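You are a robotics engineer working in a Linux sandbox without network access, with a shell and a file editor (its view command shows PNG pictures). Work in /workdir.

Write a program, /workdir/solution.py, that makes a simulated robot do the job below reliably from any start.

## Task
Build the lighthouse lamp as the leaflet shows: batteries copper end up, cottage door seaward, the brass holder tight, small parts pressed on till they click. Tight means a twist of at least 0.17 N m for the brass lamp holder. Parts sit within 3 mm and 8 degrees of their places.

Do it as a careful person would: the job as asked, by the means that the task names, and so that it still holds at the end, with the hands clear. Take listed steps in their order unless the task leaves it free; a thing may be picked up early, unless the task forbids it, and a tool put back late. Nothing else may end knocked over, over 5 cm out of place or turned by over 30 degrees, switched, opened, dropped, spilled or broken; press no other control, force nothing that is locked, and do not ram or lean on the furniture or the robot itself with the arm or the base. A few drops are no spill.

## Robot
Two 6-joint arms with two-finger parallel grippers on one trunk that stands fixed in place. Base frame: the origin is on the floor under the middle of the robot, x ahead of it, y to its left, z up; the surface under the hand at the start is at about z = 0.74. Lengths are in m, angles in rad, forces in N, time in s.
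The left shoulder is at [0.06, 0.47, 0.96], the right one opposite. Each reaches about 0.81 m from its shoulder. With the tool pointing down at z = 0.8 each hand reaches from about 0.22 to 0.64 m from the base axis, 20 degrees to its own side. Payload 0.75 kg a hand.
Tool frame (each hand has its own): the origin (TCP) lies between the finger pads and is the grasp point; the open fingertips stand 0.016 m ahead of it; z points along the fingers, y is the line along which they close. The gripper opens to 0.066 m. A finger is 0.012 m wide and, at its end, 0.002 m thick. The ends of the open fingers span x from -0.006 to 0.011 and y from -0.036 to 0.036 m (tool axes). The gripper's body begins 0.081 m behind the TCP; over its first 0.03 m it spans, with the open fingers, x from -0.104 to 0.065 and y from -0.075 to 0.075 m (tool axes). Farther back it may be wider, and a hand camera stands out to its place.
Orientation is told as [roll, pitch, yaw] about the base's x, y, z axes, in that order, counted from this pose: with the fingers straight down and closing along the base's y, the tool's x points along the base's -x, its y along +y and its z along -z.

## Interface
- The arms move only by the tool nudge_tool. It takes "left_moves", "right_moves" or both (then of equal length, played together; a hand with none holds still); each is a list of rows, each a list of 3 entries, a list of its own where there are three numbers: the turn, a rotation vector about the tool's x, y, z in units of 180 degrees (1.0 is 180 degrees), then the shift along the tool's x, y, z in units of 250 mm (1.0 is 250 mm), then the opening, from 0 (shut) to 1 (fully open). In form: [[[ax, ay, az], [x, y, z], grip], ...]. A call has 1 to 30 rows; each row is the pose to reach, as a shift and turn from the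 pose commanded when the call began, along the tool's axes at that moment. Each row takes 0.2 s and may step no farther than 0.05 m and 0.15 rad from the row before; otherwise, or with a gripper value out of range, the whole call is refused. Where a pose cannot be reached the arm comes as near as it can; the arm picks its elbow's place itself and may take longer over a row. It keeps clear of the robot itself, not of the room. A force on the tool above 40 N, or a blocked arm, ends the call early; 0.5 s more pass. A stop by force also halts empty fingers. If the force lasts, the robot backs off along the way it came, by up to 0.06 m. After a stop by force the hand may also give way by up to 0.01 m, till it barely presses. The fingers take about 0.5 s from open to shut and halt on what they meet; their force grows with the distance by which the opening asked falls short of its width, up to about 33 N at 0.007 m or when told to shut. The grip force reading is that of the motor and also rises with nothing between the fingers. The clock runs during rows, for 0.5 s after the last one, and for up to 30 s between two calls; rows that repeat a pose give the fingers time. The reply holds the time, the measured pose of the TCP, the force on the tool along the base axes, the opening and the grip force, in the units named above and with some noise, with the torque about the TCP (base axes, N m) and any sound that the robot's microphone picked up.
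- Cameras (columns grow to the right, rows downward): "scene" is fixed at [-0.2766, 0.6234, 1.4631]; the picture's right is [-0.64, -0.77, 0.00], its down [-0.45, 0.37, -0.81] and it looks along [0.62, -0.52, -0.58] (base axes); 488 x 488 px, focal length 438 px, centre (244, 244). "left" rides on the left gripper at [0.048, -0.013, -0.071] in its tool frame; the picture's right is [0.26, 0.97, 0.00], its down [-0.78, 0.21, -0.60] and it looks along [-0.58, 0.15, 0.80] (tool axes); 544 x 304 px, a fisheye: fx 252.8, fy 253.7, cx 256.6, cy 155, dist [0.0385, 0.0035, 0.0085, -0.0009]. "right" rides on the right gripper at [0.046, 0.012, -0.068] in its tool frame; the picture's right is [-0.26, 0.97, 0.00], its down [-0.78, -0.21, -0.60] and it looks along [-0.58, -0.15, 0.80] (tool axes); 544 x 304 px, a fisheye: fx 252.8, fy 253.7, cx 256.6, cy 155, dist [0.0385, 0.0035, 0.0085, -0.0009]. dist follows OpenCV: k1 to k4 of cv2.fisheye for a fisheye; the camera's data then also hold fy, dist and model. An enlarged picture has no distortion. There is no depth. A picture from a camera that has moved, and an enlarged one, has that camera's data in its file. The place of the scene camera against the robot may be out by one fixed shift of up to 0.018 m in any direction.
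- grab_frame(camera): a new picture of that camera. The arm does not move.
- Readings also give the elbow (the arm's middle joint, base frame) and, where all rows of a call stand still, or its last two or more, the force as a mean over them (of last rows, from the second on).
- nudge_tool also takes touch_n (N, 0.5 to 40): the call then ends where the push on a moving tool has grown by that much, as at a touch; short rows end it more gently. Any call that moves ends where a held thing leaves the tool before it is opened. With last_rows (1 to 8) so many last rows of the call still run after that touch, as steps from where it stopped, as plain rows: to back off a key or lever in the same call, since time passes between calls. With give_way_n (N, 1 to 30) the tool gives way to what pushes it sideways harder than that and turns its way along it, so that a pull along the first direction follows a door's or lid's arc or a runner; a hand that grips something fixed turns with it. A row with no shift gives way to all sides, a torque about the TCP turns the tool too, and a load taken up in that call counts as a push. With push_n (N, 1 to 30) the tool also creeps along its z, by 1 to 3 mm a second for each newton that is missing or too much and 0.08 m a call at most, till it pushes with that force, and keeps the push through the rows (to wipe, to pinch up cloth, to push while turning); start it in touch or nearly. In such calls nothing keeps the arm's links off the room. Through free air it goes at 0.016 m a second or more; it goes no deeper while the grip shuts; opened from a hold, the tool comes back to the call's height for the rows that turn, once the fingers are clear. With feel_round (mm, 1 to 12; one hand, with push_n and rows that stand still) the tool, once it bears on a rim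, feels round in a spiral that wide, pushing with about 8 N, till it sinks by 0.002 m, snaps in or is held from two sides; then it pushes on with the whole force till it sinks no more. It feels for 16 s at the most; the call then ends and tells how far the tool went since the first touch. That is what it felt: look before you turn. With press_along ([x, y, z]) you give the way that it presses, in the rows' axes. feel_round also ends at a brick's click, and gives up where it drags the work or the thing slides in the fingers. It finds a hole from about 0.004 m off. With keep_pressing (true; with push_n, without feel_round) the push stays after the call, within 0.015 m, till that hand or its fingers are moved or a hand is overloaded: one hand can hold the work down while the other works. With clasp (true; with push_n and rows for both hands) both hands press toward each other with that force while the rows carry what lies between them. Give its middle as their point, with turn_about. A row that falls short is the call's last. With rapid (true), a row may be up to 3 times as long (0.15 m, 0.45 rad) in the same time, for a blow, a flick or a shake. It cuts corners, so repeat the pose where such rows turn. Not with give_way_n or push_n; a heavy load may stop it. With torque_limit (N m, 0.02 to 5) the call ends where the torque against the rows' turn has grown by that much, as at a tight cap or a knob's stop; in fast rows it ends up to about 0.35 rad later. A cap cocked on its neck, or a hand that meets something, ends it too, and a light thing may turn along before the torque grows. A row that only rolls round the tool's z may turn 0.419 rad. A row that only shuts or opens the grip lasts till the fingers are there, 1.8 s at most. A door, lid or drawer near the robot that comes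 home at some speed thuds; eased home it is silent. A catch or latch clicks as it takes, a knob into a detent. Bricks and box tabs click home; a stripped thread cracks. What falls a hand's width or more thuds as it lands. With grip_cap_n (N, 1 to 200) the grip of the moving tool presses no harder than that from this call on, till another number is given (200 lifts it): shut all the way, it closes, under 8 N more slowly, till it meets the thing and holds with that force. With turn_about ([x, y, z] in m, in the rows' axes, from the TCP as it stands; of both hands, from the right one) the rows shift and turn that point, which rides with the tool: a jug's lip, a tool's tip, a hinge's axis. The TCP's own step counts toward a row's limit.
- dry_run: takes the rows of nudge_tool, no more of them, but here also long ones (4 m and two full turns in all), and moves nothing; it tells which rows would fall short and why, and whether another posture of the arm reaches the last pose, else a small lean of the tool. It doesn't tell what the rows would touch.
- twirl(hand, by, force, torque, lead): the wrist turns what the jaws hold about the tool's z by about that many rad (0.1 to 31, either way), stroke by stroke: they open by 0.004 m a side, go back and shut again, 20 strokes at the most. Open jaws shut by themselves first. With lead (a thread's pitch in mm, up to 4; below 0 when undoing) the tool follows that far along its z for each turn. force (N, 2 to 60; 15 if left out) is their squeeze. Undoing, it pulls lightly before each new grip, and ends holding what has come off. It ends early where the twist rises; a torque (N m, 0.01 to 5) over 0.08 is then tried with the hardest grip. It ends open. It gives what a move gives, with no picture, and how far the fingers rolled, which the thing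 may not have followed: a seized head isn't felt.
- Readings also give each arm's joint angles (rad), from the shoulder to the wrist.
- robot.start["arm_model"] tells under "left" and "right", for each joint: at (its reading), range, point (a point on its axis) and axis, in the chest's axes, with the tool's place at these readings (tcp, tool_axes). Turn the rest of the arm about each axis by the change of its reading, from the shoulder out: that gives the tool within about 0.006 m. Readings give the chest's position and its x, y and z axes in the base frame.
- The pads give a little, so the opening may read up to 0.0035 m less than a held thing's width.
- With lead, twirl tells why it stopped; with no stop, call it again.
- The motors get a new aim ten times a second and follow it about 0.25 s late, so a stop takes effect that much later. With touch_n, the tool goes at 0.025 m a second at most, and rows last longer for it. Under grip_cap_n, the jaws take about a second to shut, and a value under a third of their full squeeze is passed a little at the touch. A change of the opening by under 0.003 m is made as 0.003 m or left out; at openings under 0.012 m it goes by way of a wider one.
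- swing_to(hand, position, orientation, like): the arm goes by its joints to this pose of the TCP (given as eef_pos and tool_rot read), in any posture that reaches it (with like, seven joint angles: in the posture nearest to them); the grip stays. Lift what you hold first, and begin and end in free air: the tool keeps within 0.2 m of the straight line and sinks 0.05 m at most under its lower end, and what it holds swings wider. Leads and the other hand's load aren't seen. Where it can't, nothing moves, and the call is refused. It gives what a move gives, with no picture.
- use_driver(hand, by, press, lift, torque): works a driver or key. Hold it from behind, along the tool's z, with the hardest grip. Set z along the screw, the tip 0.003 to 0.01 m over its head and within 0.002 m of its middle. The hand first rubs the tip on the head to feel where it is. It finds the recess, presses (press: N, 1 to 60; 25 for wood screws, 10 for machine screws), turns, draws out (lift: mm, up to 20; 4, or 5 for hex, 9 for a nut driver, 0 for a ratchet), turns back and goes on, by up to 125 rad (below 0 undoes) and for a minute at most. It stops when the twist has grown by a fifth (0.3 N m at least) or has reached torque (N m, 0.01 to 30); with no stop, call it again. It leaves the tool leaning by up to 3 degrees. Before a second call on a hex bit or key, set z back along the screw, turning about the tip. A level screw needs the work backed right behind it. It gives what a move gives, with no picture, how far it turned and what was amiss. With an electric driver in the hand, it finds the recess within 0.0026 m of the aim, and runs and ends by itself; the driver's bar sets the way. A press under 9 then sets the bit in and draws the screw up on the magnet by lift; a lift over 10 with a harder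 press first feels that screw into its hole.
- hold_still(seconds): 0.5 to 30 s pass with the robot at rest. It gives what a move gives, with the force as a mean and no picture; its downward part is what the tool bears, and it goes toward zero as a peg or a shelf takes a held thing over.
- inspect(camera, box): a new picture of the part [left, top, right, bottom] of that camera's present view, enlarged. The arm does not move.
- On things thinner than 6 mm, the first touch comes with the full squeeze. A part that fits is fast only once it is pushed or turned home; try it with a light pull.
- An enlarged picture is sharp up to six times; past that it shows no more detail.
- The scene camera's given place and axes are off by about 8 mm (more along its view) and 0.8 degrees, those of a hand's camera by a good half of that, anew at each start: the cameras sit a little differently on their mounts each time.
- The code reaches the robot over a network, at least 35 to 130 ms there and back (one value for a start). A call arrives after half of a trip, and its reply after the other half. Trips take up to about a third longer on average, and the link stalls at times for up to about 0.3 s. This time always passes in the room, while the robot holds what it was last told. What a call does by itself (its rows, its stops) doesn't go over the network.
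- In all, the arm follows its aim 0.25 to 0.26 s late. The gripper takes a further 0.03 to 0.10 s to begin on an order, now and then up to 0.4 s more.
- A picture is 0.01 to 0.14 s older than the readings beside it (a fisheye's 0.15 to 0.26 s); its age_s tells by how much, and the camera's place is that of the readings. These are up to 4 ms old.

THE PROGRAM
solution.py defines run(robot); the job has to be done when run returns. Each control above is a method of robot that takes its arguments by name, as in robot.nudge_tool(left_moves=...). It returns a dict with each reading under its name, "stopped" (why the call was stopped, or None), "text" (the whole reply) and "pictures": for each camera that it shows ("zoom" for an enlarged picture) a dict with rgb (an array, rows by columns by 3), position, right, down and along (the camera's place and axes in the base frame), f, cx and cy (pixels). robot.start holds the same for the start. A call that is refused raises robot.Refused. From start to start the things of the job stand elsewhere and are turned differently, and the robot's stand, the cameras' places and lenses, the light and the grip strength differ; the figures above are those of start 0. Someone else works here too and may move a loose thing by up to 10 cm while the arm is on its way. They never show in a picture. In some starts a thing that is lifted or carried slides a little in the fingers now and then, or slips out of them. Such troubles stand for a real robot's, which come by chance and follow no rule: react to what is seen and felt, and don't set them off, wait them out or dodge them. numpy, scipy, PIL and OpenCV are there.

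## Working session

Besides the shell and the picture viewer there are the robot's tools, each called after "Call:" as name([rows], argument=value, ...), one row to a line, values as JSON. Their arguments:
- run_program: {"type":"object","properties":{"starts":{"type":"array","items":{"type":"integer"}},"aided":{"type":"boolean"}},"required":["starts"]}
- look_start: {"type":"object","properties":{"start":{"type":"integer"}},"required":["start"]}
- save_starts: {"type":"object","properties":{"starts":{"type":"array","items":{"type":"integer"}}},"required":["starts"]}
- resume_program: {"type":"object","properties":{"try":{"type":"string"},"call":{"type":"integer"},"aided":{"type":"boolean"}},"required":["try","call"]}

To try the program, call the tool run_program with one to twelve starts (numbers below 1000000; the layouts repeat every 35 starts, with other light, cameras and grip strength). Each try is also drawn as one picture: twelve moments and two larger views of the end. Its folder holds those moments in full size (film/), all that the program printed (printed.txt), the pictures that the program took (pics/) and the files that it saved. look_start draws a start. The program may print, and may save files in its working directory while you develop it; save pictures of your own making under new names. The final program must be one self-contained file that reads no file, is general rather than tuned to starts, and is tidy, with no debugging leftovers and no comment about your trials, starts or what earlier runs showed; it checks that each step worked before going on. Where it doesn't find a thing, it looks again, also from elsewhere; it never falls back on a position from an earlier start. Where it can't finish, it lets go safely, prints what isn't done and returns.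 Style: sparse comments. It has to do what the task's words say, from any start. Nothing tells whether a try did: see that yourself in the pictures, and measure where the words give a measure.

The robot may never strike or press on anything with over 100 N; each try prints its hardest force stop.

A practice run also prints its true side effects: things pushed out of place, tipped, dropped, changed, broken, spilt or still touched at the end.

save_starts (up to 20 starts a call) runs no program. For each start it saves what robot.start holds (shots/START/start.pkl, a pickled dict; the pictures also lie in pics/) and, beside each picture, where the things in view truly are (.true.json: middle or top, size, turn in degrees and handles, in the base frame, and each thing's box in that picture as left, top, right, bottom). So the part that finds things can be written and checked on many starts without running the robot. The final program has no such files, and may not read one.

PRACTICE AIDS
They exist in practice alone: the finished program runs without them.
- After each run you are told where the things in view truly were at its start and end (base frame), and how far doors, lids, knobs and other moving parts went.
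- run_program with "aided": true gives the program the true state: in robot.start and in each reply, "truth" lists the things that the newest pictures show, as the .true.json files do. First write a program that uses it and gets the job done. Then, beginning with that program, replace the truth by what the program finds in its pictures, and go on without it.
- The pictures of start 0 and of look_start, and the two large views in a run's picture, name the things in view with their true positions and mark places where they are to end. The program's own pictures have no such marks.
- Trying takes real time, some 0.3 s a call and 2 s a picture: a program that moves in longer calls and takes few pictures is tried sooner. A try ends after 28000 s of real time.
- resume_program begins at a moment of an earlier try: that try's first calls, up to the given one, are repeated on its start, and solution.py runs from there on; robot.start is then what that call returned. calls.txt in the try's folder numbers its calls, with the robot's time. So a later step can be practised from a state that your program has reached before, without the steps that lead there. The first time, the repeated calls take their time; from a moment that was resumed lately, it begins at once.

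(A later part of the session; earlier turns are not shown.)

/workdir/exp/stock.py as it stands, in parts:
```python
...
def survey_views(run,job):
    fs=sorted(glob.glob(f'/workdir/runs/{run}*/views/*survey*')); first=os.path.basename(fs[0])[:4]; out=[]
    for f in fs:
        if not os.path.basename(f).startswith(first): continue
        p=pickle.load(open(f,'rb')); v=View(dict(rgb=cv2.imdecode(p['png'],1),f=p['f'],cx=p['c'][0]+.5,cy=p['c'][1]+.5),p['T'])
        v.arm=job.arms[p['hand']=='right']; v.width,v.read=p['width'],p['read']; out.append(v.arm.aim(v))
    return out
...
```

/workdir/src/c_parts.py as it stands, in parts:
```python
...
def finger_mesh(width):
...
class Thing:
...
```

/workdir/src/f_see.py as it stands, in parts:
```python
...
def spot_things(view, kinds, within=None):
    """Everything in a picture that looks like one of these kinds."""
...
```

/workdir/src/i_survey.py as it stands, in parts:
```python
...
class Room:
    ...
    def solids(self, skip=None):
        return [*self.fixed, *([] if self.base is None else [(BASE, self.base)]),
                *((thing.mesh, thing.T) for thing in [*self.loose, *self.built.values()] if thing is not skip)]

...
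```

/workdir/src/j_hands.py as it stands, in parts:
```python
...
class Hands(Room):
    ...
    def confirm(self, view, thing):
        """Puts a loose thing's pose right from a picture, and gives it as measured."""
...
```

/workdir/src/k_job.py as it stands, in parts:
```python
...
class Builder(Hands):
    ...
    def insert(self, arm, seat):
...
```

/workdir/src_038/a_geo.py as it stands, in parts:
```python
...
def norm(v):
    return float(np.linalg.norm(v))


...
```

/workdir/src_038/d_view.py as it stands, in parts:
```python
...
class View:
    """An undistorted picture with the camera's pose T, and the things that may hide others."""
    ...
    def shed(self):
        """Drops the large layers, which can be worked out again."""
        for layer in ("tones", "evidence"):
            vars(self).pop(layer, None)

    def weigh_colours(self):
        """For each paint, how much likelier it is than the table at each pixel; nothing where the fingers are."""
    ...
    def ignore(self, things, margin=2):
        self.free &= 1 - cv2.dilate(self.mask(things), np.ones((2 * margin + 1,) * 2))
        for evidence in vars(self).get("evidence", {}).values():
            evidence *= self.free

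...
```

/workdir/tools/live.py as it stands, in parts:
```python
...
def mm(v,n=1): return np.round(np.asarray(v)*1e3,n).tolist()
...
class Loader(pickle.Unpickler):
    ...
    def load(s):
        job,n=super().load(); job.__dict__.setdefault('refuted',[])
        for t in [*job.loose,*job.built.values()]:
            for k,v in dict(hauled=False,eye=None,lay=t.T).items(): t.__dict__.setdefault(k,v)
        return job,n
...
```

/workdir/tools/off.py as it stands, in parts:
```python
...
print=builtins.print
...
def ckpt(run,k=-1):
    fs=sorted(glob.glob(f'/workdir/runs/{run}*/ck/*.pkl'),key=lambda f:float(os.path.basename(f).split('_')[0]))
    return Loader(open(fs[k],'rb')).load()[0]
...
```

```bash
cd /workdir; grep -n "chimney" runs/040_start7/log.txt | head -5; awk '/PLAN chimney/{f=1} f{print} /CHECKPOINT 8/{exit}' runs/040_start7/log.txt | cut -c1-170 | tail -130 | head -110
```

```text
2:98 FOUND 19 chimney:1.00 cottage:0.95 dome:0.96 roof:0.98 holder:0.93 boat:0.94 finial:0.97 ring 59:0.91 battery:0.90 buoy:0.97 ring 51:0.91 gallery:0.89 ring 55:0.90 ring 43:0.91 bulb:0.85 ring 47:0.87 battery:0.81 battery:0.78 glass:0.78 [('LEAFLET', [703.0, -12.0], -0.09), ('rack', [558.0, -173.0], 1.57)]
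186:337   refit chimney True 0.99 [1.0, 0.5, 0.8] [-0.1, 0.1, 0.0]
188:337 PLAN chimney [286.0, -87.0, 748.0] 90 right lean -23 halt None 0.1s
189:339   refit chimney True 0.99 [-1.4, -0.2, 0.2] [0.0, -0.0, 0.2]
207:361   SEATED chimney 0.99 [-2.5, -2.6, 1.1] [-0.1, 0.3, 0.0] []
345   hold 1.0 148 w 13.8 [-0.5, 0.1, 0.2] [0.1, -0.2, -0.4] at [3.9, 0.1, 12.7] lean -22
347   hold 0.89 133 w 13.8 [-0.0, -0.1, 0.1] [-0.4, 0.0, 0.3] at [3.9, -0.0, 12.8] lean 67
348   base 0.97 47 [-0.6, -1.2, -0.1] [-0.1, 0.0, -0.4]
349     line z 141.9 err [-1.0, 0.5, 0.4] [0.2, -0.3, -0.0] [1.0, 0.0, 1.0]
350   hold 0.89 132 w 13.8 [0.0, -0.0, -0.0] [-0.2, 0.1, 0.0] at [3.9, -0.1, 12.8] lean 67
350   base 0.88 21 [-1.1, -0.6, -0.3] [0.1, 0.0, -0.3]
351     line z 132.9 err [0.4, 0.8, -0.6] [-0.1, -0.0, -0.0] [-1.0, -0.0, 1.0]
352     line z 132.4 err [0.2, 0.4, -0.5] [-0.2, 0.1, 0.0] [3.0, 3.0, -3.0]
353     sink z 125.9 err [-1.0, 0.3, -2.1] [-0.1, 0.4, 0.1] [1.0, 2.0, 4.0]
353   ENTER 0 True [-1.0, 0.3, 1.5] [-0.1, 0.4, 0.1] [1.0, 2.0, 4.0]
354     press 4 z 123.8 err [-0.7, 0.5, -0.1] [-0.1, -0.1, 0.2] [1.0, 1.0, 5.0] w 13.8
355     press 8 z 123.7 err [-0.4, 0.6, -0.3] [0.0, -0.3, -0.1] [4.0, 4.0, 10.0] w 13.8
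356     press 12 z 123.5 err [-0.3, 0.2, -1.1] [-0.3, -0.3, -0.0] [1.0, 3.0, 14.0] w 13.8
357     press 1 z 122.4 err [0.1, 0.4, 0.5] [-0.3, -0.1, 0.1] [-1.0, -1.0, 3.0] w 13.8
358   hold 0.97 140 w 13.8 [-0.8, 0.1, -0.2] [-0.2, -0.6, 0.2] at [3.1, 0.0, 12.6] lean 67
358   HOME True 1.1 []
361   SEATED chimney 0.99 [-2.5, -2.6, 1.1] [-0.1, 0.3, 0.0] []
361   OVER left [ 0.    0.17 -0.98]
371     press 6 z 140.6 err [-0.0, 1.2, -0.1] [0.1, 0.1, 0.0] [-2.0, 3.0, 9.0] w 6.0
372     press 10 z 140.5 err [-0.5, 3.4, -1.1] [0.6, 0.3, 0.0] [-1.0, 1.0, 15.0] w 6.2
373     press 14 z 139.4 err [-0.4, 3.3, -0.1] [0.6, 0.3, 0.0] [-5.0, 5.0, 16.0] w 6.2
374     press 18 z 139.3 err [-0.2, 3.2, -0.1] [0.6, 0.3, 0.0] [-1.0, 2.0, 21.0] w 6.2
375     press 22 z 139.2 err [-0.2, 3.3, -0.0] [0.7, 0.2, 0.0] [-2.0, 4.0, 23.0] w 6.2
376     press 26 z 139.2 err [0.2, 3.3, -0.3] [0.5, 0.1, 0.0] [1.0, -0.0, 30.0] w 6.2
377     press 30 z 138.9 err [0.1, 3.5, 0.1] [0.6, 0.2, 0.0] [-3.0, 3.0, 29.0] w 6.2
378     press 34 z 139.0 err [0.5, 3.2, -0.2] [0.5, 0.1, 0.0] [0.0, 0.0, 37.0] w 6.2
379    REPLY nudge_tool stopped in row 3 (left hand): the force on the tool passed its limit at 42 N (the readings are from after the stop); the commanded pose is now the
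379     press 46 z 138.8 err [0.9, 3.1, 1.2] [0.4, -0.0, 0.1] [-1.0, 1.0, 6.0] w 6.0
381     press 1 z 140.7 err [0.3, -0.2, -0.0] [-0.0, -0.2, 0.0] [0.0, -1.0, 4.0] w 6.0
382   TROUBLE in fill : the chimney has not clicked
382 PRINT Setback: the chimney has not clicked.
384   base 0.94 350 [0.4, 0.7, 0.1] [0.1, -0.0, -0.0]
384   OVER left [ 0.   -0.17 -0.98]
393     press 6 z 140.9 err [0.2, 0.4, -0.3] [-0.0, 0.1, -0.0] [1.0, -2.0, 12.0] w 5.7
394     press 10 z 140.6 err [-2.0, 1.1, -0.8] [0.2, 0.6, -0.1] [-2.0, 2.0, 12.0] w 5.5
395     press 14 z 139.8 err [-1.8, 1.1, -0.1] [0.2, 0.6, -0.1] [-2.0, 2.0, 17.0] w 5.5
396     press 18 z 139.7 err [-1.7, 1.2, -0.1] [0.2, 0.5, 0.0] [-3.0, 3.0, 20.0] w 5.5
397     press 22 z 139.6 err [-1.7, 1.2, -0.1] [0.2, 0.6, 0.1] [1.0, -1.0, 25.0] w 5.3
398     press 26 z 139.5 err [-1.8, 1.4, 0.1] [0.1, 0.6, 0.1] [-1.0, 2.0, 28.0] w 5.3
399     press 30 z 139.6 err [-1.7, 1.4, -0.2] [0.0, 0.5, 0.1] [0.0, -0.0, 32.0] w 5.3
400     press 34 z 139.4 err [-1.5, 1.4, -0.1] [0.0, 0.5, 0.3] [-1.0, 1.0, 38.0] w 5.1
401    REPLY nudge_tool stopped in row 4 (left hand): the force on the tool passed its limit at 42 N (the readings are from after the stop); the commanded pose is now the
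401     press 46 z 139.3 err [-0.6, 0.7, 1.4] [-0.2, 0.3, 0.4] [3.0, -2.0, 5.0] w 5.5
403     press 1 z 141.1 err [-0.1, 0.2, -0.0] [0.1, -0.1, 0.0] [-3.0, 2.0, 1.0] w 5.7
404   TROUBLE in fill : the chimney has not clicked
404 PRINT Setback: the chimney has not clicked.
406   base 0.82 291 [-0.4, -1.1, 0.5] [-0.3, 0.2, -0.1]
406   OVER left [ 0.    0.17 -0.98]
412     press 6 z 140.7 err [0.0, 1.1, -0.5] [0.3, 0.1, -0.0] [-2.0, 2.0, 10.0] w 5.3
413     press 10 z 140.2 err [-0.0, 1.7, -0.4] [0.4, -0.0, -0.1] [-1.0, 0.0, 15.0] w 5.3
414     press 14 z 139.8 err [0.1, 1.7, -0.1] [0.3, -0.0, -0.1] [2.0, -1.0, 18.0] w 5.3
415     press 18 z 139.7 err [-0.0, 2.1, -0.0] [0.3, -0.1, -0.1] [-3.0, 4.0, 19.0] w 5.1
416     press 22 z 139.7 err [0.2, 2.0, -0.1] [0.4, 0.1, -0.1] [1.0, -0.0, 25.0] w 5.1
417     press 26 z 139.6 err [0.2, 2.1, 0.0] [0.4, 0.1, -0.1] [-3.0, 3.0, 27.0] w 5.1
418     press 30 z 139.6 err [0.3, 2.0, -0.2] [0.5, -0.1, -0.0] [2.0, -2.0, 34.0] w 5.1
419     press 34 z 139.4 err [0.3, 2.0, 0.0] [0.5, -0.1, -0.0] [-0.0, 0.0, 35.0] w 5.1
420    REPLY nudge_tool stopped in row 3 (left hand): the force on the tool passed its limit at 45 N (the readings are from after the stop); the commanded pose is now the
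420     press 46 z 139.4 err [0.3, 0.8, 1.4] [0.3, -0.5, -0.1] [3.0, -4.0, 7.0] w 5.3
422     press 1 z 141.3 err [0.4, 0.2, -0.1] [0.1, 0.0, -0.0] [-3.0, 2.0, 0.0] w 5.3
423   TROUBLE in fill : the chimney has not clicked
423 PRINT Setback: the chimney has not clicked.
425   base 0.91 338 [0.5, 1.2, 0.3] [0.1, -0.0, 0.1]
425   OVER left [ 0.   -0.17 -0.98]
434     press 6 z 140.7 err [-0.3, 0.4, -0.2] [-0.2, 0.1, 0.3] [1.0, -1.0, 12.0] w 4.6
435     press 10 z 140.5 err [-1.5, 1.0, -1.0] [-0.1, 0.3, 0.2] [1.0, -1.0, 15.0] w 4.8
436     press 14 z 139.5 err [-1.6, 1.3, -0.1] [0.1, 0.5, 0.3] [-2.0, 2.0, 17.0] w 4.6
437     press 18 z 139.4 err [-1.6, 1.4, -0.1] [0.1, 0.5, 0.3] [-1.0, 2.0, 22.0] w 4.6
438     press 22 z 139.3 err [-1.6, 1.5, 0.0] [0.1, 0.5, 0.3] [-4.0, 4.0, 23.0] w 4.6
439     press 26 z 139.3 err [-2.0, 1.6, 0.4] [0.1, 0.7, 0.3] [-2.0, 3.0, 27.0] w 4.4
440     press 30 z 139.7 err [-1.7, 1.5, -0.2] [0.1, 0.6, 0.3] [-3.0, 3.0, 31.0] w 4.4
441     press 34 z 139.5 err [-1.6, 1.5, -0.1] [0.1, 0.6, 0.4] [1.0, 0.0, 36.0] w 4.1
442    REPLY nudge_tool stopped in row 4 (left hand): the force on the tool passed its limit at 42 N (the readings are from after the stop); the commanded pose is now the
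442     press 46 z 139.4 err [-1.1, 1.1, 1.1] [-0.1, 0.5, 0.4] [3.0, -3.0, 5.0] w 4.6
444     press 1 z 140.7 err [-0.1, 0.4, 0.1] [0.1, 0.1, -0.0] [-2.0, 2.0, 1.0] w 4.8
445   TROUBLE in fill : the chimney has not clicked
445 PRINT Setback: the chimney has not clicked.
447   base 0.76 265 [-0.5, -0.9, 0.2] [-0.3, 0.1, -0.1]
447   OVER left [ 0.    0.17 -0.98]
453     press 6 z 140.8 err [-0.8, 0.7, -0.6] [0.0, -0.0, -0.2] [0.0, -1.0, 12.0] w 5.5
454     press 10 z 140.2 err [-1.4, 1.7, -0.8] [0.2, 0.1, -0.1] [-1.0, 1.0, 15.0] w 5.7
455     press 14 z 139.4 err [-1.2, 1.9, -0.1] [0.4, 0.3, -0.2] [-2.0, 2.0, 18.0] w 5.7
456     press 18 z 139.3 err [-1.2, 2.2, -0.1] [0.6, 0.3, -0.3] [-5.0, 5.0, 20.0] w 5.5
457     press 22 z 139.2 err [-0.9, 2.0, -0.1] [0.5, 0.1, -0.3] [-1.0, 1.0, 28.0] w 5.5
458     press 26 z 139.1 err [-1.1, 2.2, 0.0] [0.5, 0.1, -0.3] [-1.0, 1.0, 30.0] w 5.3
459     press 30 z 139.1 err [-1.0, 2.2, -0.1] [0.6, 0.1, -0.3] [-1.0, 1.0, 34.0] w 5.3
460    REPLY nudge_tool stopped in row 5 (left hand): the force on the tool passed its limit at 40 N (the readings are from after the stop); the commanded pose is now the
460     press 34 z 139.0 err [-1.1, 0.9, 1.8] [0.4, -0.2, -0.5] [-0.0, 0.0, 36.0] w 5.5
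462     press 1 z 141.0 err [0.1, 0.3, 0.1] [0.2, -0.0, -0.1] [-3.0, 2.0, 1.0] w 5.5
463   TROUBLE in fill : the chimney has not clicked
463 PRINT Setback: the chimney has not clicked.
465   base 0.91 336 [0.6, 0.6, 0.2] [0.1, -0.0, 0.1]
465   OVER left [ 0.   -0.17 -0.98]
473     press 6 z 140.9 err [-1.0, 1.1, -0.2] [0.2, 0.5, 0.1] [-3.0, 4.0, 9.0] w 5.1
474     press 10 z 140.7 err [-1.7, 1.4, -0.8] [0.2, 0.6, 0.1] [-2.0, 2.0, 13.0] w 5.3
475     press 14 z 139.9 err [-1.5, 1.5, -0.3] [0.1, 0.6, 0.3] [1.0, 0.0, 18.0] w 5.3
476     press 18 z 139.6 err [-1.9, 1.8, -0.0] [0.2, 0.5, 0.3] [-3.0, 3.0, 20.0] w 5.1
477     press 22 z 139.6 err [-1.7, 1.7, -0.1] [0.1, 0.6, 0.3] [-4.0, 4.0, 23.0] w 5.1
478     press 26 z 139.5 err [-1.5, 1.6, -0.1] [0.1, 0.5, 0.3] [0.0, 1.0, 29.0] w 4.8
479     press 30 z 139.4 err [-1.9, 2.1, 0.0] [0.1, 0.7, 0.3] [-2.0, 2.0, 31.0] w 4.8
480     press 34 z 139.4 err [-1.6, 2.0, -0.2] [0.1, 0.6, 0.4] [-1.0, 1.0, 36.0] w 4.6
481    REPLY nudge_tool stopped in row 4 (left hand): the force on the tool passed its limit at 41 N (the readings are from after the stop); the commanded pose is now the
481     press 46 z 139.2 err [-1.3, 1.4, 1.4] [-0.1, 0.5, 0.4] [2.0, -2.0, 6.0] w 5.1
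483     press 1 z 140.9 err [-0.2, 0.4, 0.1] [0.2, 0.0, -0.0] [-2.0, 3.0, 1.0] w 5.3
484   TROUBLE in fill : the chimney has not clicked
484 PRINT Setback: the chimney has not clicked.
486   base 0.82 290 [-0.6, -0.7, -0.2] [-0.3, 0.0, -0.1]
486   OVER left [ 0.    0.17 -0.98]
493     press 6 z 140.7 err [-0.9, 1.8, -0.3] [0.1, 0.4, 0.1] [-2.0, 2.0, 10.0] w 4.6
494     press 10 z 140.4 err [-0.6, 3.1, -0.7] [0.5, 0.4, 0.0] [-0.0, 1.0, 14.0] w 4.6
495     press 14 z 139.7 err [-0.4, 3.3, -0.4] [0.4, 0.3, 0.1] [-3.0, 3.0, 18.0] w 4.8
```

```bash
cd /workdir; sed -n '/^495 /,/CHECKPOINT 8/p' runs/040_start7/log.txt | cut -c1-130 | tail -16; echo; sed -n '/PLAN bulb/,/CHECKPOINT 16/p' runs/040_start7/log.txt | cut -c1-130 | tail -22; echo; sed -n '/PLAN finial/,$p' runs/040_start8/log.txt | cut -c1-130 | tail -24
```

```text
500    REPLY nudge_tool stopped in row 4 (left hand): the force on the tool passed its limit at 41 N (the readings are from after 
500     press 34 z 139.3 err [-0.3, 2.8, 0.9] [0.6, 0.0, 0.1] [2.0, -2.0, 7.0] w 4.6
502     press 1 z 140.6 err [-0.5, 0.8, 0.3] [0.1, 0.1, -0.1] [-4.0, 4.0, -0.0] w 4.6
503   TROUBLE in fill : the chimney has not clicked
503 PRINT Setback: the chimney has not clicked.
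505   base 0.93 338 [0.6, 0.9, 0.3] [0.1, -0.1, 0.1]
505   OVER left [ 0.   -0.17 -0.98]
513     press 6 z 140.7 err [-0.2, 1.4, -0.2] [0.0, 0.2, 0.1] [-2.0, 3.0, 8.0] w 4.8
514     press 10 z 140.5 err [-1.0, 1.3, -0.5] [0.0, 0.4, 0.2] [-2.0, 2.0, 13.0] w 4.8
515     press 14 z 140.0 err [-1.1, 1.5, -0.4] [0.1, 0.5, 0.2] [-1.0, 1.0, 18.0] w 5.1
516     press 18 z 139.6 err [-1.2, 1.5, -0.0] [0.2, 0.6, 0.3] [-4.0, 5.0, 20.0] w 4.8
517     press 22 z 139.6 err [-1.0, 1.7, -0.1] [0.2, 0.6, 0.4] [-4.0, 5.0, 24.0] w 4.6
518    REPLY nudge_tool None heard: snap
518     press 26 z 139.5 err [-0.2, 2.0, -0.5] [0.2, 0.4, 0.1] [2.0, -1.0, 29.0] w 4.6
519     press 1 z 139.0 err [-0.0, -0.3, 1.8] [0.1, 0.1, 0.1] [-4.0, 5.0, -0.0] w 5.1
521 CHECKPOINT 8 chimney t 967.4

891     line z 201.0 err [0.9, -0.8, 0.2] [-0.1, -0.1, -0.2] [2.0, 4.0, -1.0]
892     line z 200.5 err [0.7, -0.7, 1.5] [0.0, -0.2, -0.1] [3.0, 7.0, -1.0]
893     line z 200.0 err [-1.6, 0.0, -2.5] [-0.1, 0.2, 0.4] [-1.0, -1.0, 1.0]
894     sink z 194.5 err [1.0, 0.9, -3.2] [-0.4, -0.3, 0.1] [1.0, 4.0, 6.0]
894   ENTER 0 True [1.0, 0.9, 0.8] [-0.4, -0.3, 0.1] [1.0, 4.0, 6.0]
895     press 4 z 191.3 err [0.8, 1.0, -0.2] [0.1, -0.5, 0.1] [1.0, 3.0, 10.0] w 14.7
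896     press 8 z 191.1 err [0.4, 0.6, -0.1] [0.2, -0.1, -0.2] [0.0, -1.0, 13.0] w 14.7
897     press 12 z 191.0 err [0.2, 0.4, -0.2] [0.2, 0.1, -0.3] [-1.0, -2.0, 15.0] w 14.7
898     press 1 z 190.8 err [-0.0, 0.0, 0.4] [0.3, -0.2, 0.2] [-1.0, -3.0, 4.0] w 14.7
899   hold 0.87 183 w 14.7 [0.2, 0.1, -0.2] [-0.5, 1.1, 0.6] at [3.9, 0.1, 11.0] lean 61
899   HOME True 0.6 []
902   SEATED bulb 0.91 [2.5, 0.0, -2.8] [-1.0, 1.7, -0.0] []
902   OVER left [ 0.   -0.09 -1.  ]
911     press 6 z 209.9 err [0.1, 0.3, -0.3] [0.0, 0.1, 0.0] [-0.0, 1.0, 11.0] w 10.1
912     press 10 z 209.7 err [-0.2, 0.2, 0.0] [0.0, 0.1, -0.0] [0.0, -0.0, 14.0] w 10.3
913     press 14 z 209.7 err [-1.2, -0.2, -0.5] [-0.1, 0.3, -0.0] [-2.0, 2.0, 17.0] w 10.1
914     press 18 z 209.2 err [-1.3, -0.0, 0.0] [-0.1, 0.3, -0.0] [-0.0, 0.0, 22.0] w 9.9
915     press 22 z 209.2 err [-1.2, -0.0, -0.0] [0.1, 0.6, 0.0] [-4.0, 3.0, 22.0] w 9.9
916    REPLY nudge_tool None heard: snap
916     press 26 z 209.2 err [-0.6, 0.3, -1.1] [0.1, 0.4, 0.0] [1.0, -0.0, 29.0] w 9.9
917     press 1 z 208.1 err [-0.0, 0.3, 0.8] [-0.0, -0.1, 0.2] [-1.0, 0.0, 5.0] w 10.1
919 CHECKPOINT 16 bulb t 1703.6

988   base 0.0 0 [0.0, 0.0, 0.0] [0.0, 0.0, 0.0]
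989     line z 256.7 err [-0.6, -0.0, -2.6] [-0.2, -0.1, -0.1] [-1.0, -1.0, 1.0]
990     sink z 249.7 err [-1.2, 0.8, -2.6] [-0.1, 0.3, 0.2] [-0.0, 0.0, 3.0]
990   ENTER 0 True [-1.2, 0.8, 1.4] [-0.1, 0.3, 0.2] [-0.0, 0.0, 3.0]
991     press 4 z 247.2 err [-1.0, 0.7, -0.2] [0.0, 0.2, -0.1] [-0.0, -1.0, 8.0] w 12.6
992     press 8 z 247.0 err [-1.0, 0.6, -0.1] [0.1, -0.2, -0.1] [3.0, 2.0, 13.0] w 12.6
993     press 12 z 246.9 err [-1.5, 0.1, -0.2] [0.0, -0.3, -0.1] [4.0, 3.0, 16.0] w 12.6
994     press 1 z 246.7 err [0.0, 0.4, 0.0] [0.2, -0.1, -0.1] [4.0, 3.0, 6.0] w 12.6
995   hold 0.91 130 w 12.6 [0.1, 0.1, -0.3] [-0.2, -1.0, 0.2] at [3.7, 0.3, 12.5] lean 52
995   HOME True 0.9 []
998   SEATED finial 0.93 [-2.3, 3.9, 1.1] [2.7, -1.1, 0.0] []
998   OVER left [ 0.    0.26 -0.97]
1008     press 6 z 262.6 err [-0.3, 1.5, 0.6] [0.2, 0.0, -0.1] [-2.0, 2.0, 6.0] w 6.9
1009     press 10 z 263.2 err [-0.3, 1.6, -0.1] [0.2, 0.0, -0.1] [-1.0, 1.0, 11.0] w 7.0
1010     press 14 z 263.1 err [0.2, 1.4, -0.7] [0.2, 0.0, -0.1] [0.0, -0.0, 15.0] w 7.3
1011     press 18 z 262.4 err [0.2, 1.4, -0.3] [0.2, 0.0, -0.1] [-1.0, 1.0, 17.0] w 7.5
1012     press 22 z 262.1 err [0.1, 1.5, -0.0] [0.4, 0.1, -0.2] [-0.0, 1.0, 21.0] w 7.6
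1013     press 26 z 262.1 err [0.5, 1.3, -0.1] [0.2, 0.0, -0.2] [3.0, -3.0, 30.0] w 7.6
1014     press 30 z 262.0 err [0.4, 1.4, -0.1] [0.2, 0.0, -0.2] [3.0, -3.0, 32.0] w 7.8
1015    REPLY nudge_tool None heard: snap
1015     press 34 z 261.9 err [-0.3, 1.9, -0.2] [0.4, 0.2, -0.2] [-1.0, 1.0, 34.0] w 7.6
1016     press 1 z 261.6 err [-0.1, -0.4, 0.3] [-0.1, -0.1, -0.1] [-0.0, -1.0, 4.0] w 6.7
1018 CHECKPOINT 19 finial t 1843.2
1019 END [] 3309 s real 206 s cpu 355 MB
```

```bash
cd /workdir; awk '/SEATED bulb/{f=1} f{print; n++} n>24{exit}' runs/040_start1/log.txt | cut -c1-140; echo; awk '/SEATED bulb/{f=1} f{print; n++} n>32{exit}' runs/038_start6/log.txt | cut -c1-140
```

```text
785   SEATED bulb 0.93 [6.6, 2.4, -3.5] [-0.5, 0.3, 0.0] []
785   OVER left [ 0.  0. -1.]
792     press 6 z 209.5 err [-0.3, -0.3, -0.3] [0.0, 0.0, -0.3] [-0.0, 0.0, 7.0] w 10.4
793     press 10 z 209.2 err [-0.6, -0.3, -0.4] [0.0, 0.2, -0.1] [0.0, -0.0, 12.0] w 10.5
794     press 14 z 208.7 err [-0.9, -0.2, -0.2] [0.0, 0.2, -0.2] [0.0, 0.0, 16.0] w 10.7
795     press 18 z 208.5 err [-0.6, -0.2, -0.0] [0.0, 0.2, -0.2] [1.0, -0.0, 22.0] w 10.6
796     press 22 z 208.5 err [-0.6, -0.2, -0.0] [0.0, 0.2, -0.2] [-2.0, 1.0, 22.0] w 10.6
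797     press 26 z 208.5 err [-0.5, -0.1, -0.1] [0.0, 0.2, -0.2] [-0.0, 0.0, 28.0] w 10.7
798     press 30 z 208.4 err [-0.5, 0.0, 0.0] [0.0, 0.2, -0.2] [-0.0, -0.0, 31.0] w 10.6
799     press 34 z 208.4 err [-0.4, 0.0, -0.0] [0.0, 0.2, -0.2] [-1.0, 1.0, 34.0] w 10.7
800    REPLY nudge_tool stopped in row 3 (left hand): the force on the tool passed its limit at 43 N (the readings are from after the stop);
800     press 46 z 208.4 err [-0.3, -0.2, 0.6] [-0.1, 0.1, -0.3] [-1.0, -0.0, 5.0] w 10.5
802     press 1 z 209.4 err [0.0, 0.1, 0.3] [-0.1, -0.1, -0.1] [0.0, -1.0, 2.0] w 10.2
803   TROUBLE in fill : the bulb has not clicked
803 PRINT Setback: the bulb has not clicked.
805   base 0.81 179 [5.3, 2.3, -0.6] [0.2, 0.2, -1.8]
805   OVER left [ 0.  0. -1.]
807   TROUBLE in fill : the bulb is not on its peg
807 PRINT Setback: the bulb is not on its peg.
809   base 0.81 255 [-0.2, 0.0, -0.7] [0.2, 0.4, -0.0]
880   TROUBLE in seek : the bulb is not to be found
880   TROUBLE in fill : the bulb is not to be found
880 PRINT Setback: the bulb is not to be found.
882   base 0.74 238 [-0.4, -0.1, -0.1] [0.1, 0.4, 0.0]
948   TROUBLE in seek : the bulb is not to be found

684   SEATED bulb 0.86 [-2.2, 2.7, -2.8] [-0.7, 0.5, -0.0] []
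684   OVER left [ 0.  0. -1.]
692     press 6 z 209.2 err [0.8, -0.4, -0.6] [0.0, -0.1, 0.2] [1.0, -0.0, 9.0] w 10.2
693     press 10 z 208.6 err [1.1, -0.2, -0.4] [-0.0, -0.1, 0.2] [1.0, 0.0, 12.0] w 10.2
694     press 14 z 208.2 err [1.3, -0.0, -0.4] [-0.0, -0.2, 0.3] [1.0, 0.0, 15.0] w 10.5
695     press 18 z 207.8 err [1.3, 0.1, 0.0] [-0.0, -0.2, 0.3] [2.0, -1.0, 21.0] w 10.5
696     press 22 z 207.8 err [1.5, 0.1, -0.1] [-0.2, -0.2, 0.2] [2.0, -0.0, 25.0] w 10.2
697     press 26 z 207.7 err [1.6, 0.1, -0.1] [-0.2, -0.3, 0.3] [1.0, -0.0, 29.0] w 10.2
698     press 30 z 207.6 err [1.6, 0.1, 0.0] [-0.2, -0.3, 0.3] [2.0, -0.0, 35.0] w 10.2
699     press 34 z 207.6 err [1.7, 0.1, -0.1] [-0.2, -0.3, 0.3] [0.0, 0.0, 36.0] w 10.2
700    REPLY nudge_tool stopped in row 3 (left hand): the force on the tool passed its limit at 43 N (the readings are from after the stop);
700     press 46 z 207.5 err [1.6, -0.3, 0.8] [-0.3, -0.3, 0.2] [-1.0, 2.0, 7.0] w 10.5
702     press 1 z 208.8 err [-0.0, -0.4, 0.1] [-0.1, 0.0, -0.0] [-1.0, 0.0, 3.0] w 10.5
703   TROUBLE in fill : the bulb has not clicked
703 PRINT Setback: the bulb has not clicked.
703   OVER left [ 0.  0. -1.]
710     press 6 z 209.5 err [0.4, -0.3, -0.9] [0.0, -0.1, 0.1] [1.0, -1.0, 10.0] w 10.2
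711     press 10 z 208.6 err [0.7, -0.2, -0.4] [-0.0, -0.1, 0.2] [1.0, -1.0, 13.0] w 10.2
712     press 14 z 208.2 err [0.7, 0.1, -0.1] [-0.0, -0.1, 0.2] [0.0, 1.0, 15.0] w 10.5
713    REPLY nudge_tool None heard: snap
713     press 18 z 208.1 err [0.5, 0.2, -0.6] [-0.0, -0.1, 0.1] [1.0, -0.0, 20.0] w 10.2
714     press 1 z 207.5 err [-0.1, -0.1, 0.4] [-0.0, -0.0, 0.1] [0.0, 0.0, 4.0] w 10.2
716 CHECKPOINT 16 bulb t 1301.7
716 PLAN glass [256.0, 513.0, 768.0] 1 left lean 23 halt None 0.3s
718   refit glass True 0.55 [1.4, -1.4, -0.3] [-1.0, -0.2, 0.0]
724     line z 73.4 err [1.4, 0.7, -0.9] [0.0, -0.3, -0.0] [-0.0, 1.0, -3.0]
725   hold 0.96 713 w 40.0 [1.1, -0.1, -0.3] [0.3, 0.1, 0.3] at [5.3, -0.1, 4.9] lean 22
727   hold 0.95 710 w 40.0 [-0.0, 0.0, 0.1] [0.1, -0.0, 0.3] at [5.3, -0.1, 5.0] lean 23
728   base 0.79 56 [0.0, 2.1, -0.2] [0.0, -0.0, 1.5]
729     line z 251.0 err [0.5, -0.2, -1.3] [0.2, -0.1, 0.0] [-0.0, 0.0, 1.0]
730     line z 217.6 err [-0.4, 0.6, 0.2] [0.3, 0.1, -0.3] [-0.0, -1.0, 1.0]
731   hold 0.93 696 w 40.0 [0.2, -0.0, -0.1] [0.1, 0.0, 0.1] at [5.5, -0.2, 4.9] lean 23
731   base 0.95 31 [-0.1, -0.1, -0.5] [0.0, -0.0, 0.2]
```

```bash
cd /workdir; cat exp/stock.py; cat tools/off.py; cat tools/show.py; ls runs/040_start*/views | grep -c refit; ls runs/*/views/*refitglass* ; df -h . | tail -1; du -sh runs
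```

```text
"""stock.py RUN [kind]: sightings in the saved survey views"""
import sys; sys.path.insert(0,'/workdir/tools')
from off import *
def survey_views(run,job):
    fs=sorted(glob.glob(f'/workdir/runs/{run}*/views/*survey*')); first=os.path.basename(fs[0])[:4]; out=[]
    for f in fs:
        if not os.path.basename(f).startswith(first): continue
        p=pickle.load(open(f,'rb')); v=View(dict(rgb=cv2.imdecode(p['png'],1),f=p['f'],cx=p['c'][0]+.5,cy=p['c'][1]+.5),p['T'])
        v.arm=job.arms[p['hand']=='right']; v.width,v.read=p['width'],p['read']; out.append(v.arm.aim(v))
    return out
if __name__=='__main__':
    job=ckpt(sys.argv[1],0); views=survey_views(sys.argv[1],job); job.loose=[]; job.fixed=job.fixed[:1]
    P=np.array([float(v) for v in sys.argv[3:6]])
    for k,v in enumerate(views):
        v.weigh_colours(); v.ignore(job.solids())
        found=spot_things(v,KINDS.values()); u=v.pixel(P)
        print(k,u.round() if v.inside(u) else '',bool(v.inside(u) and v.free[int(u[1]),int(u[0])]),[(mm(t.middle,0),round(math.degrees(t.tilt)),round(t.quality,2)) for t in found if t.kind.name==sys.argv[2]]); v.shed()
import sys; sys.path.insert(0,'/workdir/tools')
from live import *
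import live, builtins
print=builtins.print
REC[0]=Rec.__new__(Rec); REC[0].n=0; LOG[0]=open('/dev/null','w')
def ckpt(run,k=-1):
    fs=sorted(glob.glob(f'/workdir/runs/{run}*/ck/*.pkl'),key=lambda f:float(os.path.basename(f).split('_')[0]))
    return Loader(open(fs[k],'rb')).load()[0]
def why(job,th,H=None,most=8):
    kind=th.kind; holds=holds_of(kind); H=H or job.heights(th); rows=[]
    for k,arm in enumerate(job.arms):
        tools=(spins_of(kind,th.T)@inv(holds)[:,None]).reshape(-1,4,4); tools=tools[tools[:,2,2]<-0.2]
        q=arm.inverse(np.stack([tools,tools@BACK_OFF,shifted(tools,UP*0.025)])); room=arm.room(q).min(0); ok=room>-0.1
        if not ok.any(): continue
        tools,q,room=tools[ok],q[:,ok],room[ok]
        f=H.round_hand(arm,q[0],finger_points(gape(kind))); b=H.round_arm(arm,q[:2]).min(0)
        bad=np.maximum(.02-room,0)*.1+np.maximum(.001-f,0)+np.maximum(.004-b,0)
        rows+=[(bad[i],arm.hand,live._lean(tools[i]),round(math.degrees(math.atan2(tools[i][1,2],tools[i][0,2]))),round(float(room[i]),2),round(float(f[i])*1e3,1),round(float(b[i])*1e3,1),q[:,i].round(2).tolist()) for i in range(len(tools))]
    for r in sorted(rows)[:most]: print('    ',r[1:])
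def topview(job,name,th=None):
    im=np.dstack([np.clip((job.heights().map-TABLE)*3000,0,255)]*2+[job.bare*90]).astype(np.uint8)
    for t in job.loose: cv2.circle(im,tuple(int(v) for v in cell(t.middle)),3,(0,0,255) if t is th else (0,200,0),-1)
    return np.ascontiguousarray(im.transpose(1,0,2)[::-1,::-1][50:420,80:820])
"""show.py run pattern... : montage of kept views with their outlines"""
import sys; sys.path.insert(0,'/workdir/tools')
from dev import *
def mesh_of(n): return KINDS[n].mesh if n in KINDS else globals()[n]
def load_view(f):
    p=pickle.load(open(f,'rb')); v=View(dict(rgb=cv2.imdecode(p['png'],1),f=p['f'],cx=p['c'][0]+.5,cy=p['c'][1]+.5),p['T'])
    v.__dict__.update({k:p[k] for k in p if k not in('png','c','blockers')}); v.blockers=[(finger_mesh(v.width),v.tool)]+[(mesh_of(n),T) for n,T in p['blockers']]
    v.arm=Dummy(None); v.arm.wood=p['wood']; v.name=f.split('/')[-1][:-4]; return v
def files(run,*pats): return sorted({f for p in pats for f in glob.glob(f'/workdir/runs/{run}*/views/*{p}*')})
if __name__=='__main__':
    fs=files(*sys.argv[1:]); ims=[]; cols=2 if len(fs)<=4 else 3 if len(fs)<=6 else 4 if len(fs)<=12 else 6; size=min(544,1500//cols)
    for f in fs[:30]:
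        v=load_view(f); im=draw(v,[(mesh_of(n),T) for n,T in v.things],1); k=size/max(im.shape); im=cv2.resize(im,None,fx=k,fy=k,interpolation=cv2.INTER_AREA)
        cv2.putText(im,v.name,(3,12),0,.42,(0,255,0),1); ims.append(im)
    mont(ims,'/workdir/v/g.png',cols)
115
runs/035_start5/views/0744_refitglass.pkl
runs/038_start4/views/0730_refitglass.pkl
runs/038_start6/views/0718_refitglass.pkl
runs/040_start2/views/0713_refitglass.pkl
runs/040_start7/views/0921_refitglass.pkl
runs/040_start7/views/0932_refitglass.pkl
runs/040_start8/views/0757_refitglass.pkl
runs/040_start8/views/0778_refitglass.pkl
/dev/vda        252G  5.3G   76G   7% /
3.9G	runs
```

```bash
cd /workdir; cat > exp/glass.py <<'EOF'
import sys; sys.path.insert(0,'/workdir/tools'); sys.path.insert(0,'/workdir/exp')
from off import *
from stock import survey_views
mode=sys.argv[1]
g=KINDS['glass']
if mode=='any':
    g.mesh.paint=np.where(g.mesh.paint=='glass','any',g.mesh.paint)
class J: pass
for f in sorted(glob.glob('/workdir/runs/*/views/*refitglass*'))[1:]:
    p=pickle.load(open(f,'rb')); v=View(dict(rgb=cv2.imdecode(p['png'],1),f=p['f'],cx=p['c'][0]+.5,cy=p['c'][1]+.5),p['T'])
    v.blockers=[(finger_mesh(p['width']),p['tool'])]+[((KINDS[n].mesh if n in KINDS else globals()[n]),T) for n,T in p['blockers']]
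    v.arm=J(); v.arm.wood=p['wood']
    h=Hands.__new__(Hands); th=Thing(g,p['things'][0][1]); h.loose=[th]; h.refuted=[]
    try: Hands.confirm.__wrapped__(h,v,th); print(f[-40:],round(th.quality,2),mm(th.middle,0))
    except Trouble as e: print(f[-40:],e)
for run in sys.argv[2:]:
    job=ckpt(run,0); true=[t for t in job.loose if t.kind.name in('glass','gallery')]; views=survey_views(run,job); job.loose=[]; job.fixed=job.fixed[:1]; out=[]
    for k,v in enumerate(views):
        v.weigh_colours(); v.ignore(job.solids())
        for t in spot_things(v,[g,KINDS['gallery']]):
            near=min(true,key=lambda o:norm(o.middle-t.middle)); ok=near.kind is t.kind and norm(near.middle-t.middle)<.016
            out.append((t.kind.name,ok,round(t.quality,2)))
        v.shed()
    print(run,{(n,ok):sorted([q for a,b,q in out if (a,b)==(n,ok)],reverse=True)[:6] for n in('glass','gallery') for ok in(True,False)})
EOF
export OMP_NUM_THREADS=1; (python3 exp/glass.py old 040_start1 040_start2 040_start7 040_start8 038_start0 038_start3 038_start4 038_start6 > /tmp/g_old.txt 2>&1 & python3 exp/glass.py any 040_start1 040_start2 040_start7 040_start8 038_start0 038_start3 038_start4 038_start6 > /tmp/g_any.txt 2>&1; wait); cat /tmp/g_old.txt; echo; cat /tmp/g_any.txt
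```

```text
uns/038_start4/views/0730_refitglass.pkl 0.88 [682.0, 384.0, 767.0]
uns/038_start6/views/0718_refitglass.pkl 0.55 [257.0, 512.0, 767.0]
uns/040_start2/views/0713_refitglass.pkl 0.75 [465.0, 236.0, 767.0]
uns/040_start7/views/0921_refitglass.pkl the glass is not where it was
uns/040_start7/views/0932_refitglass.pkl 0.58 [490.0, 321.0, 767.0]
uns/040_start8/views/0757_refitglass.pkl 0.73 [602.0, 175.0, 767.0]
uns/040_start8/views/0778_refitglass.pkl 0.52 [419.0, 470.0, 767.0]
040_start1 {('glass', True): [np.float64(0.68), np.float64(0.66), np.float64(0.62), np.float64(0.58)], ('glass', False): [], ('gallery', True): [np.float64(0.81), np.float64(0.8), np.float64(0.77), np.float64(0.76), np.float64(0.75), np.float64(0.67)], ('gallery', False): []}
040_start2 {('glass', True): [np.float64(0.7), np.float64(0.67), np.float64(0.67), np.float64(0.65)], ('glass', False): [], ('gallery', True): [np.float64(0.91), np.float64(0.88), np.float64(0.87), np.float64(0.86), np.float64(0.86), np.float64(0.85)], ('gallery', False): [np.float64(0.45)]}
040_start7 {('glass', True): [np.float64(0.78), np.float64(0.66), np.float64(0.63), np.float64(0.61), np.float64(0.59), np.float64(0.58)], ('glass', False): [], ('gallery', True): [np.float64(0.89), np.float64(0.86), np.float64(0.86), np.float64(0.86), np.float64(0.82), np.float64(0.81)], ('gallery', False): []}
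040_start8 {('glass', True): [np.float64(0.69), np.float64(0.65), np.float64(0.6), np.float64(0.59), np.float64(0.48)], ('glass', False): [], ('gallery', True): [np.float64(0.86), np.float64(0.84), np.float64(0.81), np.float64(0.81), np.float64(0.8), np.float64(0.44)], ('gallery', False): [np.float64(0.49), np.float64(0.44)]}
038_start0 {('glass', True): [np.float64(0.69), np.float64(0.66)], ('glass', False): [], ('gallery', True): [np.float64(0.88), np.float64(0.87), np.float64(0.82), np.float64(0.76)], ('gallery', False): []}
038_start3 {('glass', True): [np.float64(0.7), np.float64(0.66), np.float64(0.65), np.float64(0.62), np.float64(0.57), np.float64(0.56)], ('glass', False): [], ('gallery', True): [np.float64(0.84), np.float64(0.79), np.float64(0.75), np.float64(0.74), np.float64(0.71)], ('gallery', False): []}
038_start4 {('glass', True): [np.float64(0.89), np.float64(0.83), np.float64(0.77), np.float64(0.75), np.float64(0.75), np.float64(0.74)], ('glass', False): [], ('gallery', True): [np.float64(0.86), np.float64(0.84), np.float64(0.84), np.float64(0.82)], ('gallery', False): []}
038_start6 {('glass', True): [np.float64(0.64)], ('glass', False): [], ('gallery', True): [np.float64(0.86), np.float64(0.84)], ('gallery', False): []}

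uns/038_start4/views/0730_refitglass.pkl 0.93 [682.0, 384.0, 767.0]
uns/038_start6/views/0718_refitglass.pkl 0.59 [257.0, 512.0, 767.0]
uns/040_start2/views/0713_refitglass.pkl 0.9 [465.0, 236.0, 767.0]
uns/040_start7/views/0921_refitglass.pkl 0.8 [490.0, 320.0, 767.0]
uns/040_start7/views/0932_refitglass.pkl 0.8 [490.0, 321.0, 767.0]
uns/040_start8/views/0757_refitglass.pkl 0.89 [602.0, 175.0, 767.0]
uns/040_start8/views/0778_refitglass.pkl 0.78 [419.0, 470.0, 767.0]
040_start1 {('glass', True): [np.float64(0.68), np.float64(0.55), np.float64(0.54), np.float64(0.44)], ('glass', False): [], ('gallery', True): [np.float64(0.81), np.float64(0.8), np.float64(0.77), np.float64(0.76), np.float64(0.75), np.float64(0.67)], ('gallery', False): []}
040_start2 {('glass', True): [np.float64(0.76), np.float64(0.73), np.float64(0.71), np.float64(0.7), np.float64(0.67), np.float64(0.67)], ('glass', False): [], ('gallery', True): [np.float64(0.91), np.float64(0.88), np.float64(0.87), np.float64(0.86), np.float64(0.86), np.float64(0.85)], ('gallery', False): [np.float64(0.45)]}
040_start7 {('glass', True): [np.float64(0.69), np.float64(0.69), np.float64(0.68), np.float64(0.68), np.float64(0.67), np.float64(0.64)], ('glass', False): [], ('gallery', True): [np.float64(0.89), np.float64(0.86), np.float64(0.86), np.float64(0.86), np.float64(0.82), np.float64(0.81)], ('gallery', False): []}
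040_start8 {('glass', True): [np.float64(0.65), np.float64(0.57), np.float64(0.55), np.float64(0.5), np.float64(0.5), np.float64(0.49)], ('glass', False): [], ('gallery', True): [np.float64(0.86), np.float64(0.84), np.float64(0.81), np.float64(0.81), np.float64(0.8), np.float64(0.44)], ('gallery', False): [np.float64(0.49), np.float64(0.44)]}
038_start0 {('glass', True): [np.float64(0.83), np.float64(0.71)], ('glass', False): [], ('gallery', True): [np.float64(0.88), np.float64(0.87), np.float64(0.82), np.float64(0.76)], ('gallery', False): []}
038_start3 {('glass', True): [np.float64(0.75), np.float64(0.74), np.float64(0.74), np.float64(0.71), np.float64(0.69), np.float64(0.58)], ('glass', False): [], ('gallery', True): [np.float64(0.84), np.float64(0.79), np.float64(0.75), np.float64(0.74), np.float64(0.71)], ('gallery', False): []}
038_start4 {('glass', True): [np.float64(0.85), np.float64(0.84), np.float64(0.77), np.float64(0.74), np.float64(0.74), np.float64(0.73)], ('glass', False): [], ('gallery', True): [np.float64(0.86), np.float64(0.84), np.float64(0.84), np.float64(0.82)], ('gallery', False): []}
038_start6 {('glass', True): [np.float64(0.83)], ('glass', False): [], ('gallery', True): [np.float64(0.86), np.float64(0.84)], ('gallery', False): []}
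```

```bash
cd /workdir; cat > exp/glass2.py <<'EOF'
import sys; sys.path.insert(0,'/workdir/tools')
from off import *
class J: pass
ims=[]
for f in sorted(glob.glob('/workdir/runs/*/views/*refitglass*'))[1:7]:
    p=pickle.load(open(f,'rb')); v=View(dict(rgb=cv2.imdecode(p['png'],1),f=p['f'],cx=p['c'][0]+.5,cy=p['c'][1]+.5),p['T'])
    v.blockers=[(finger_mesh(p['width']),p['tool'])]; v.arm=J(); v.arm.wood=p['wood']; v.weigh_colours()
    a=cv2.resize(v.rgb[...,::-1],(250,250),interpolation=cv2.INTER_AREA)
    e=[cv2.resize(np.dstack([((v.evidence[n]+1)*127).astype(np.uint8)]*3),(250,250),interpolation=cv2.INTER_AREA) for n in('black','glass')]
    ims.append(np.vstack([a,*e]))
cv2.imwrite('/workdir/v/g.png',np.hstack(ims))
EOF
python3 exp/glass2.py
```

```text
(no output)
```

View /workdir/v/g.png

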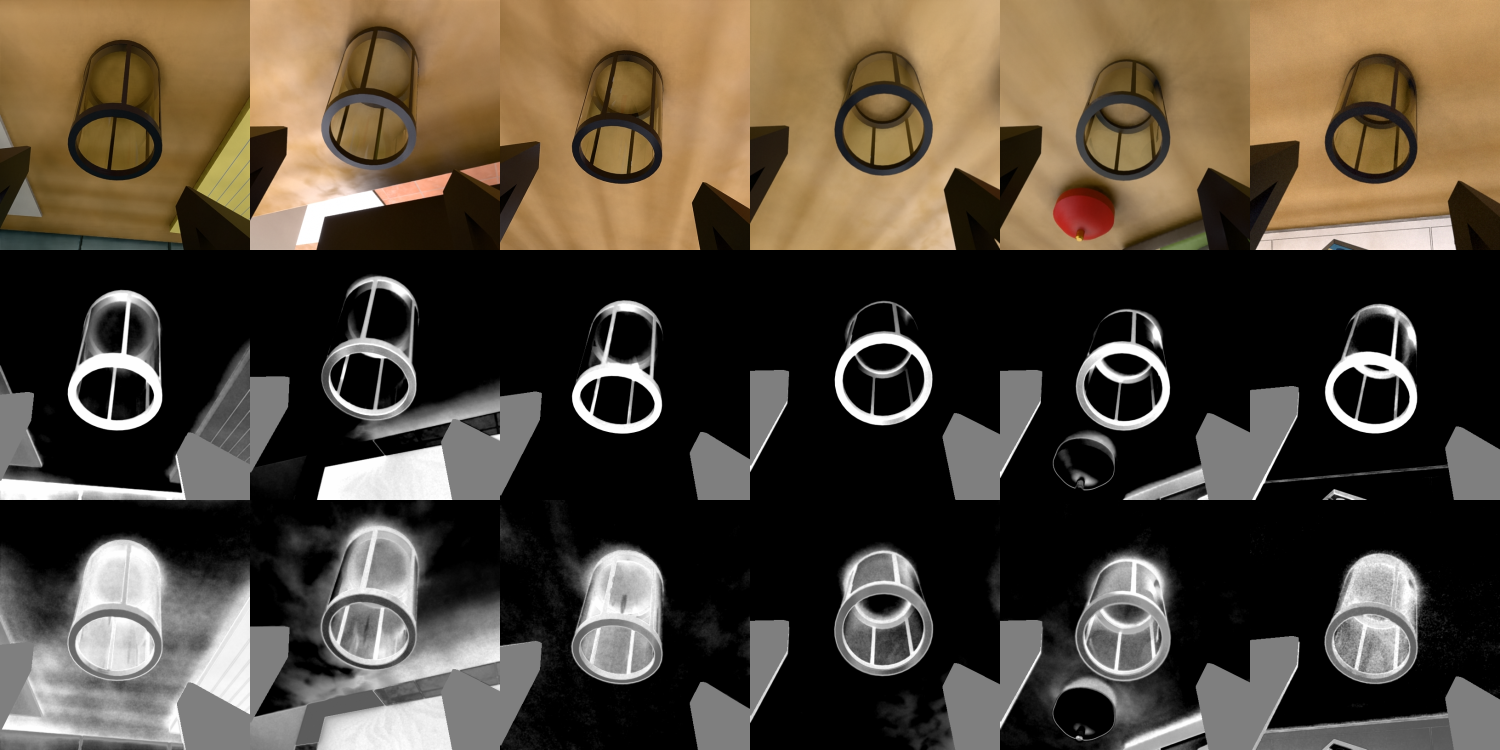

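```bash
cd /workdir; for r in 040_start1 040_start7 040_start8 038_start4; do echo $r; sed -n '/STROKE/,/CHECKPOINT 15/p' runs/$r/log.txt | grep -E "STROKE|locate|TWIST" | cut -c1-100 | awk '{$1=""; printf "%s |", $0} END{print ""}' | sed 's/ locate//g; s/ TWIST/ T/g; s/\[\] |/\n/g' | cut -c1-120| head -22; done
```

```text
040_start1
 STROKE left 0 180 | [-0.5, 0.9, 0.5] | [-0.5, 0.8, 0.2] | T [0.04 3.14] w 22.7 29.9 
 [0.7, 1.1, -0.5] | T [0.04 3.14] w 22.1 30.0 
 [1.0, 1.0, -0.7] | T [0.05 3.14] w 22.1 29.9 
 [1.6, 1.4, -1.2] | T [0.04 3.14] w 22.1 30.0 
 [2.2, 1.6, -1.9] | T [0.05 3.14] w 22.1 30.0 
 [3.0, 1.6, -2.4] | T [0.04 3.14] w 22.1 29.9 
 [5.5, 2.3, -2.6] | T [0.04 3.14] w 22.1 30.3 
 [6.4, 2.6, -3.2] | T [0.06 3.14] w 22.2 29.8 
 [7.2, 2.3, -3.7] | T [0.29 0.39] w 22.2 30.4 
 [8.0, 1.9, -3.4] |
040_start7
 STROKE left 0 180 | [-0.1, -1.2, 0.6] | [0.0, -1.2, 0.2] | T [0.04 3.14] w 22.8 31.1 
 [0.1, -1.3, -0.3] | T [0.06 3.14] w 22.8 30.3 
 [0.8, -1.0, -0.8] | T [0.03 3.14] w 22.8 30.9 
 [1.1, -0.8, -1.3] | T [0.06 3.14] w 22.8 31.2 
 [2.4, -0.8, -1.9] | T [0.04 3.14] w 22.5 30.7 
 [2.8, -0.7, -2.0] | T [0.03 3.14] w 22.1 30.9 
 [3.9, -0.4, -2.8] | T [0.05 3.14] w 22.1 31.0 
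 [3.9, -0.4, -3.2] | T [0.3 3.09] w 22.3 30.4 
 [3.6, 0.5, -3.3] |
040_start8
 STROKE left 23 130 | [-0.4, 0.3, 0.5] | [-0.7, 0.5, 0.2] | T [0.05 2.27] w 22.1 32.9 
 [-1.5, 1.6, 0.3] | T [0.06 2.27] w 22.3 33.2 
 [-2.1, 2.7, -0.2] | T [0.02 2.27] w 22.8 33.0 
 [-2.5, 4.1, -0.5] | T [0.01 2.27] w 22.1 33.1 
 [-3.0, 5.9, -1.0] | T [0.01 2.27] w 22.6 32.6 
 [-3.8, 6.9, -1.3] | T [0. 2.27] w 22.1 33.0 
 [-3.8, 7.6, -1.5] | T [0.01 2.27] w 22.5 32.4 
 [-4.4, 9.1, -2.0] | T [0. 2.27] w 22.8 32.6 
 [-4.8, 10.1, -2.3] | T [0. 2.27] w 22.1 33.3 
 [-5.2, 11.6, -2.9] | T [0.01 2.27] w 22.8 33.2 
 [-5.9, 12.7, -3.0] | T [0. 2.27] w 22.1 32.4 
 [-6.5, 13.8, -3.1] | T [0.29 1.14] w 22.1 32.8 
 [-5.6, 14.5, -3.2] |
038_start4
 STROKE left 0 180 | [-0.1, 0.2, 0.5] | [-0.4, -0.0, 0.1] | T [0.04 3.14] w 22.4 33.4 
 [0.6, 0.4, -0.4] | T [0.03 3.14] w 22.1 32.8 
 [0.5, 0.2, -0.9] | T [0.06 3.14] w 22.1 33.1 
 [1.2, 0.2, -1.4] | T [0.03 3.14] w 22.1 32.7 
 [1.3, 0.3, -2.0] | T [0.05 3.14] w 22.1 33.0 
 [1.3, 0.0, -2.2] | T [0.03 3.14] w 22.1 32.9 
 [1.3, 0.2, -3.1] | T [0.04 3.14] w 22.1 32.9 
 [1.9, 0.0, -3.3] | T [0.11 3.14] w 22.1 32.7 
 [2.1, 0.1, -3.8] | T [0.27 0.39] w 22.4 32.5 
 [2.0, 0.1, -3.6] |
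```

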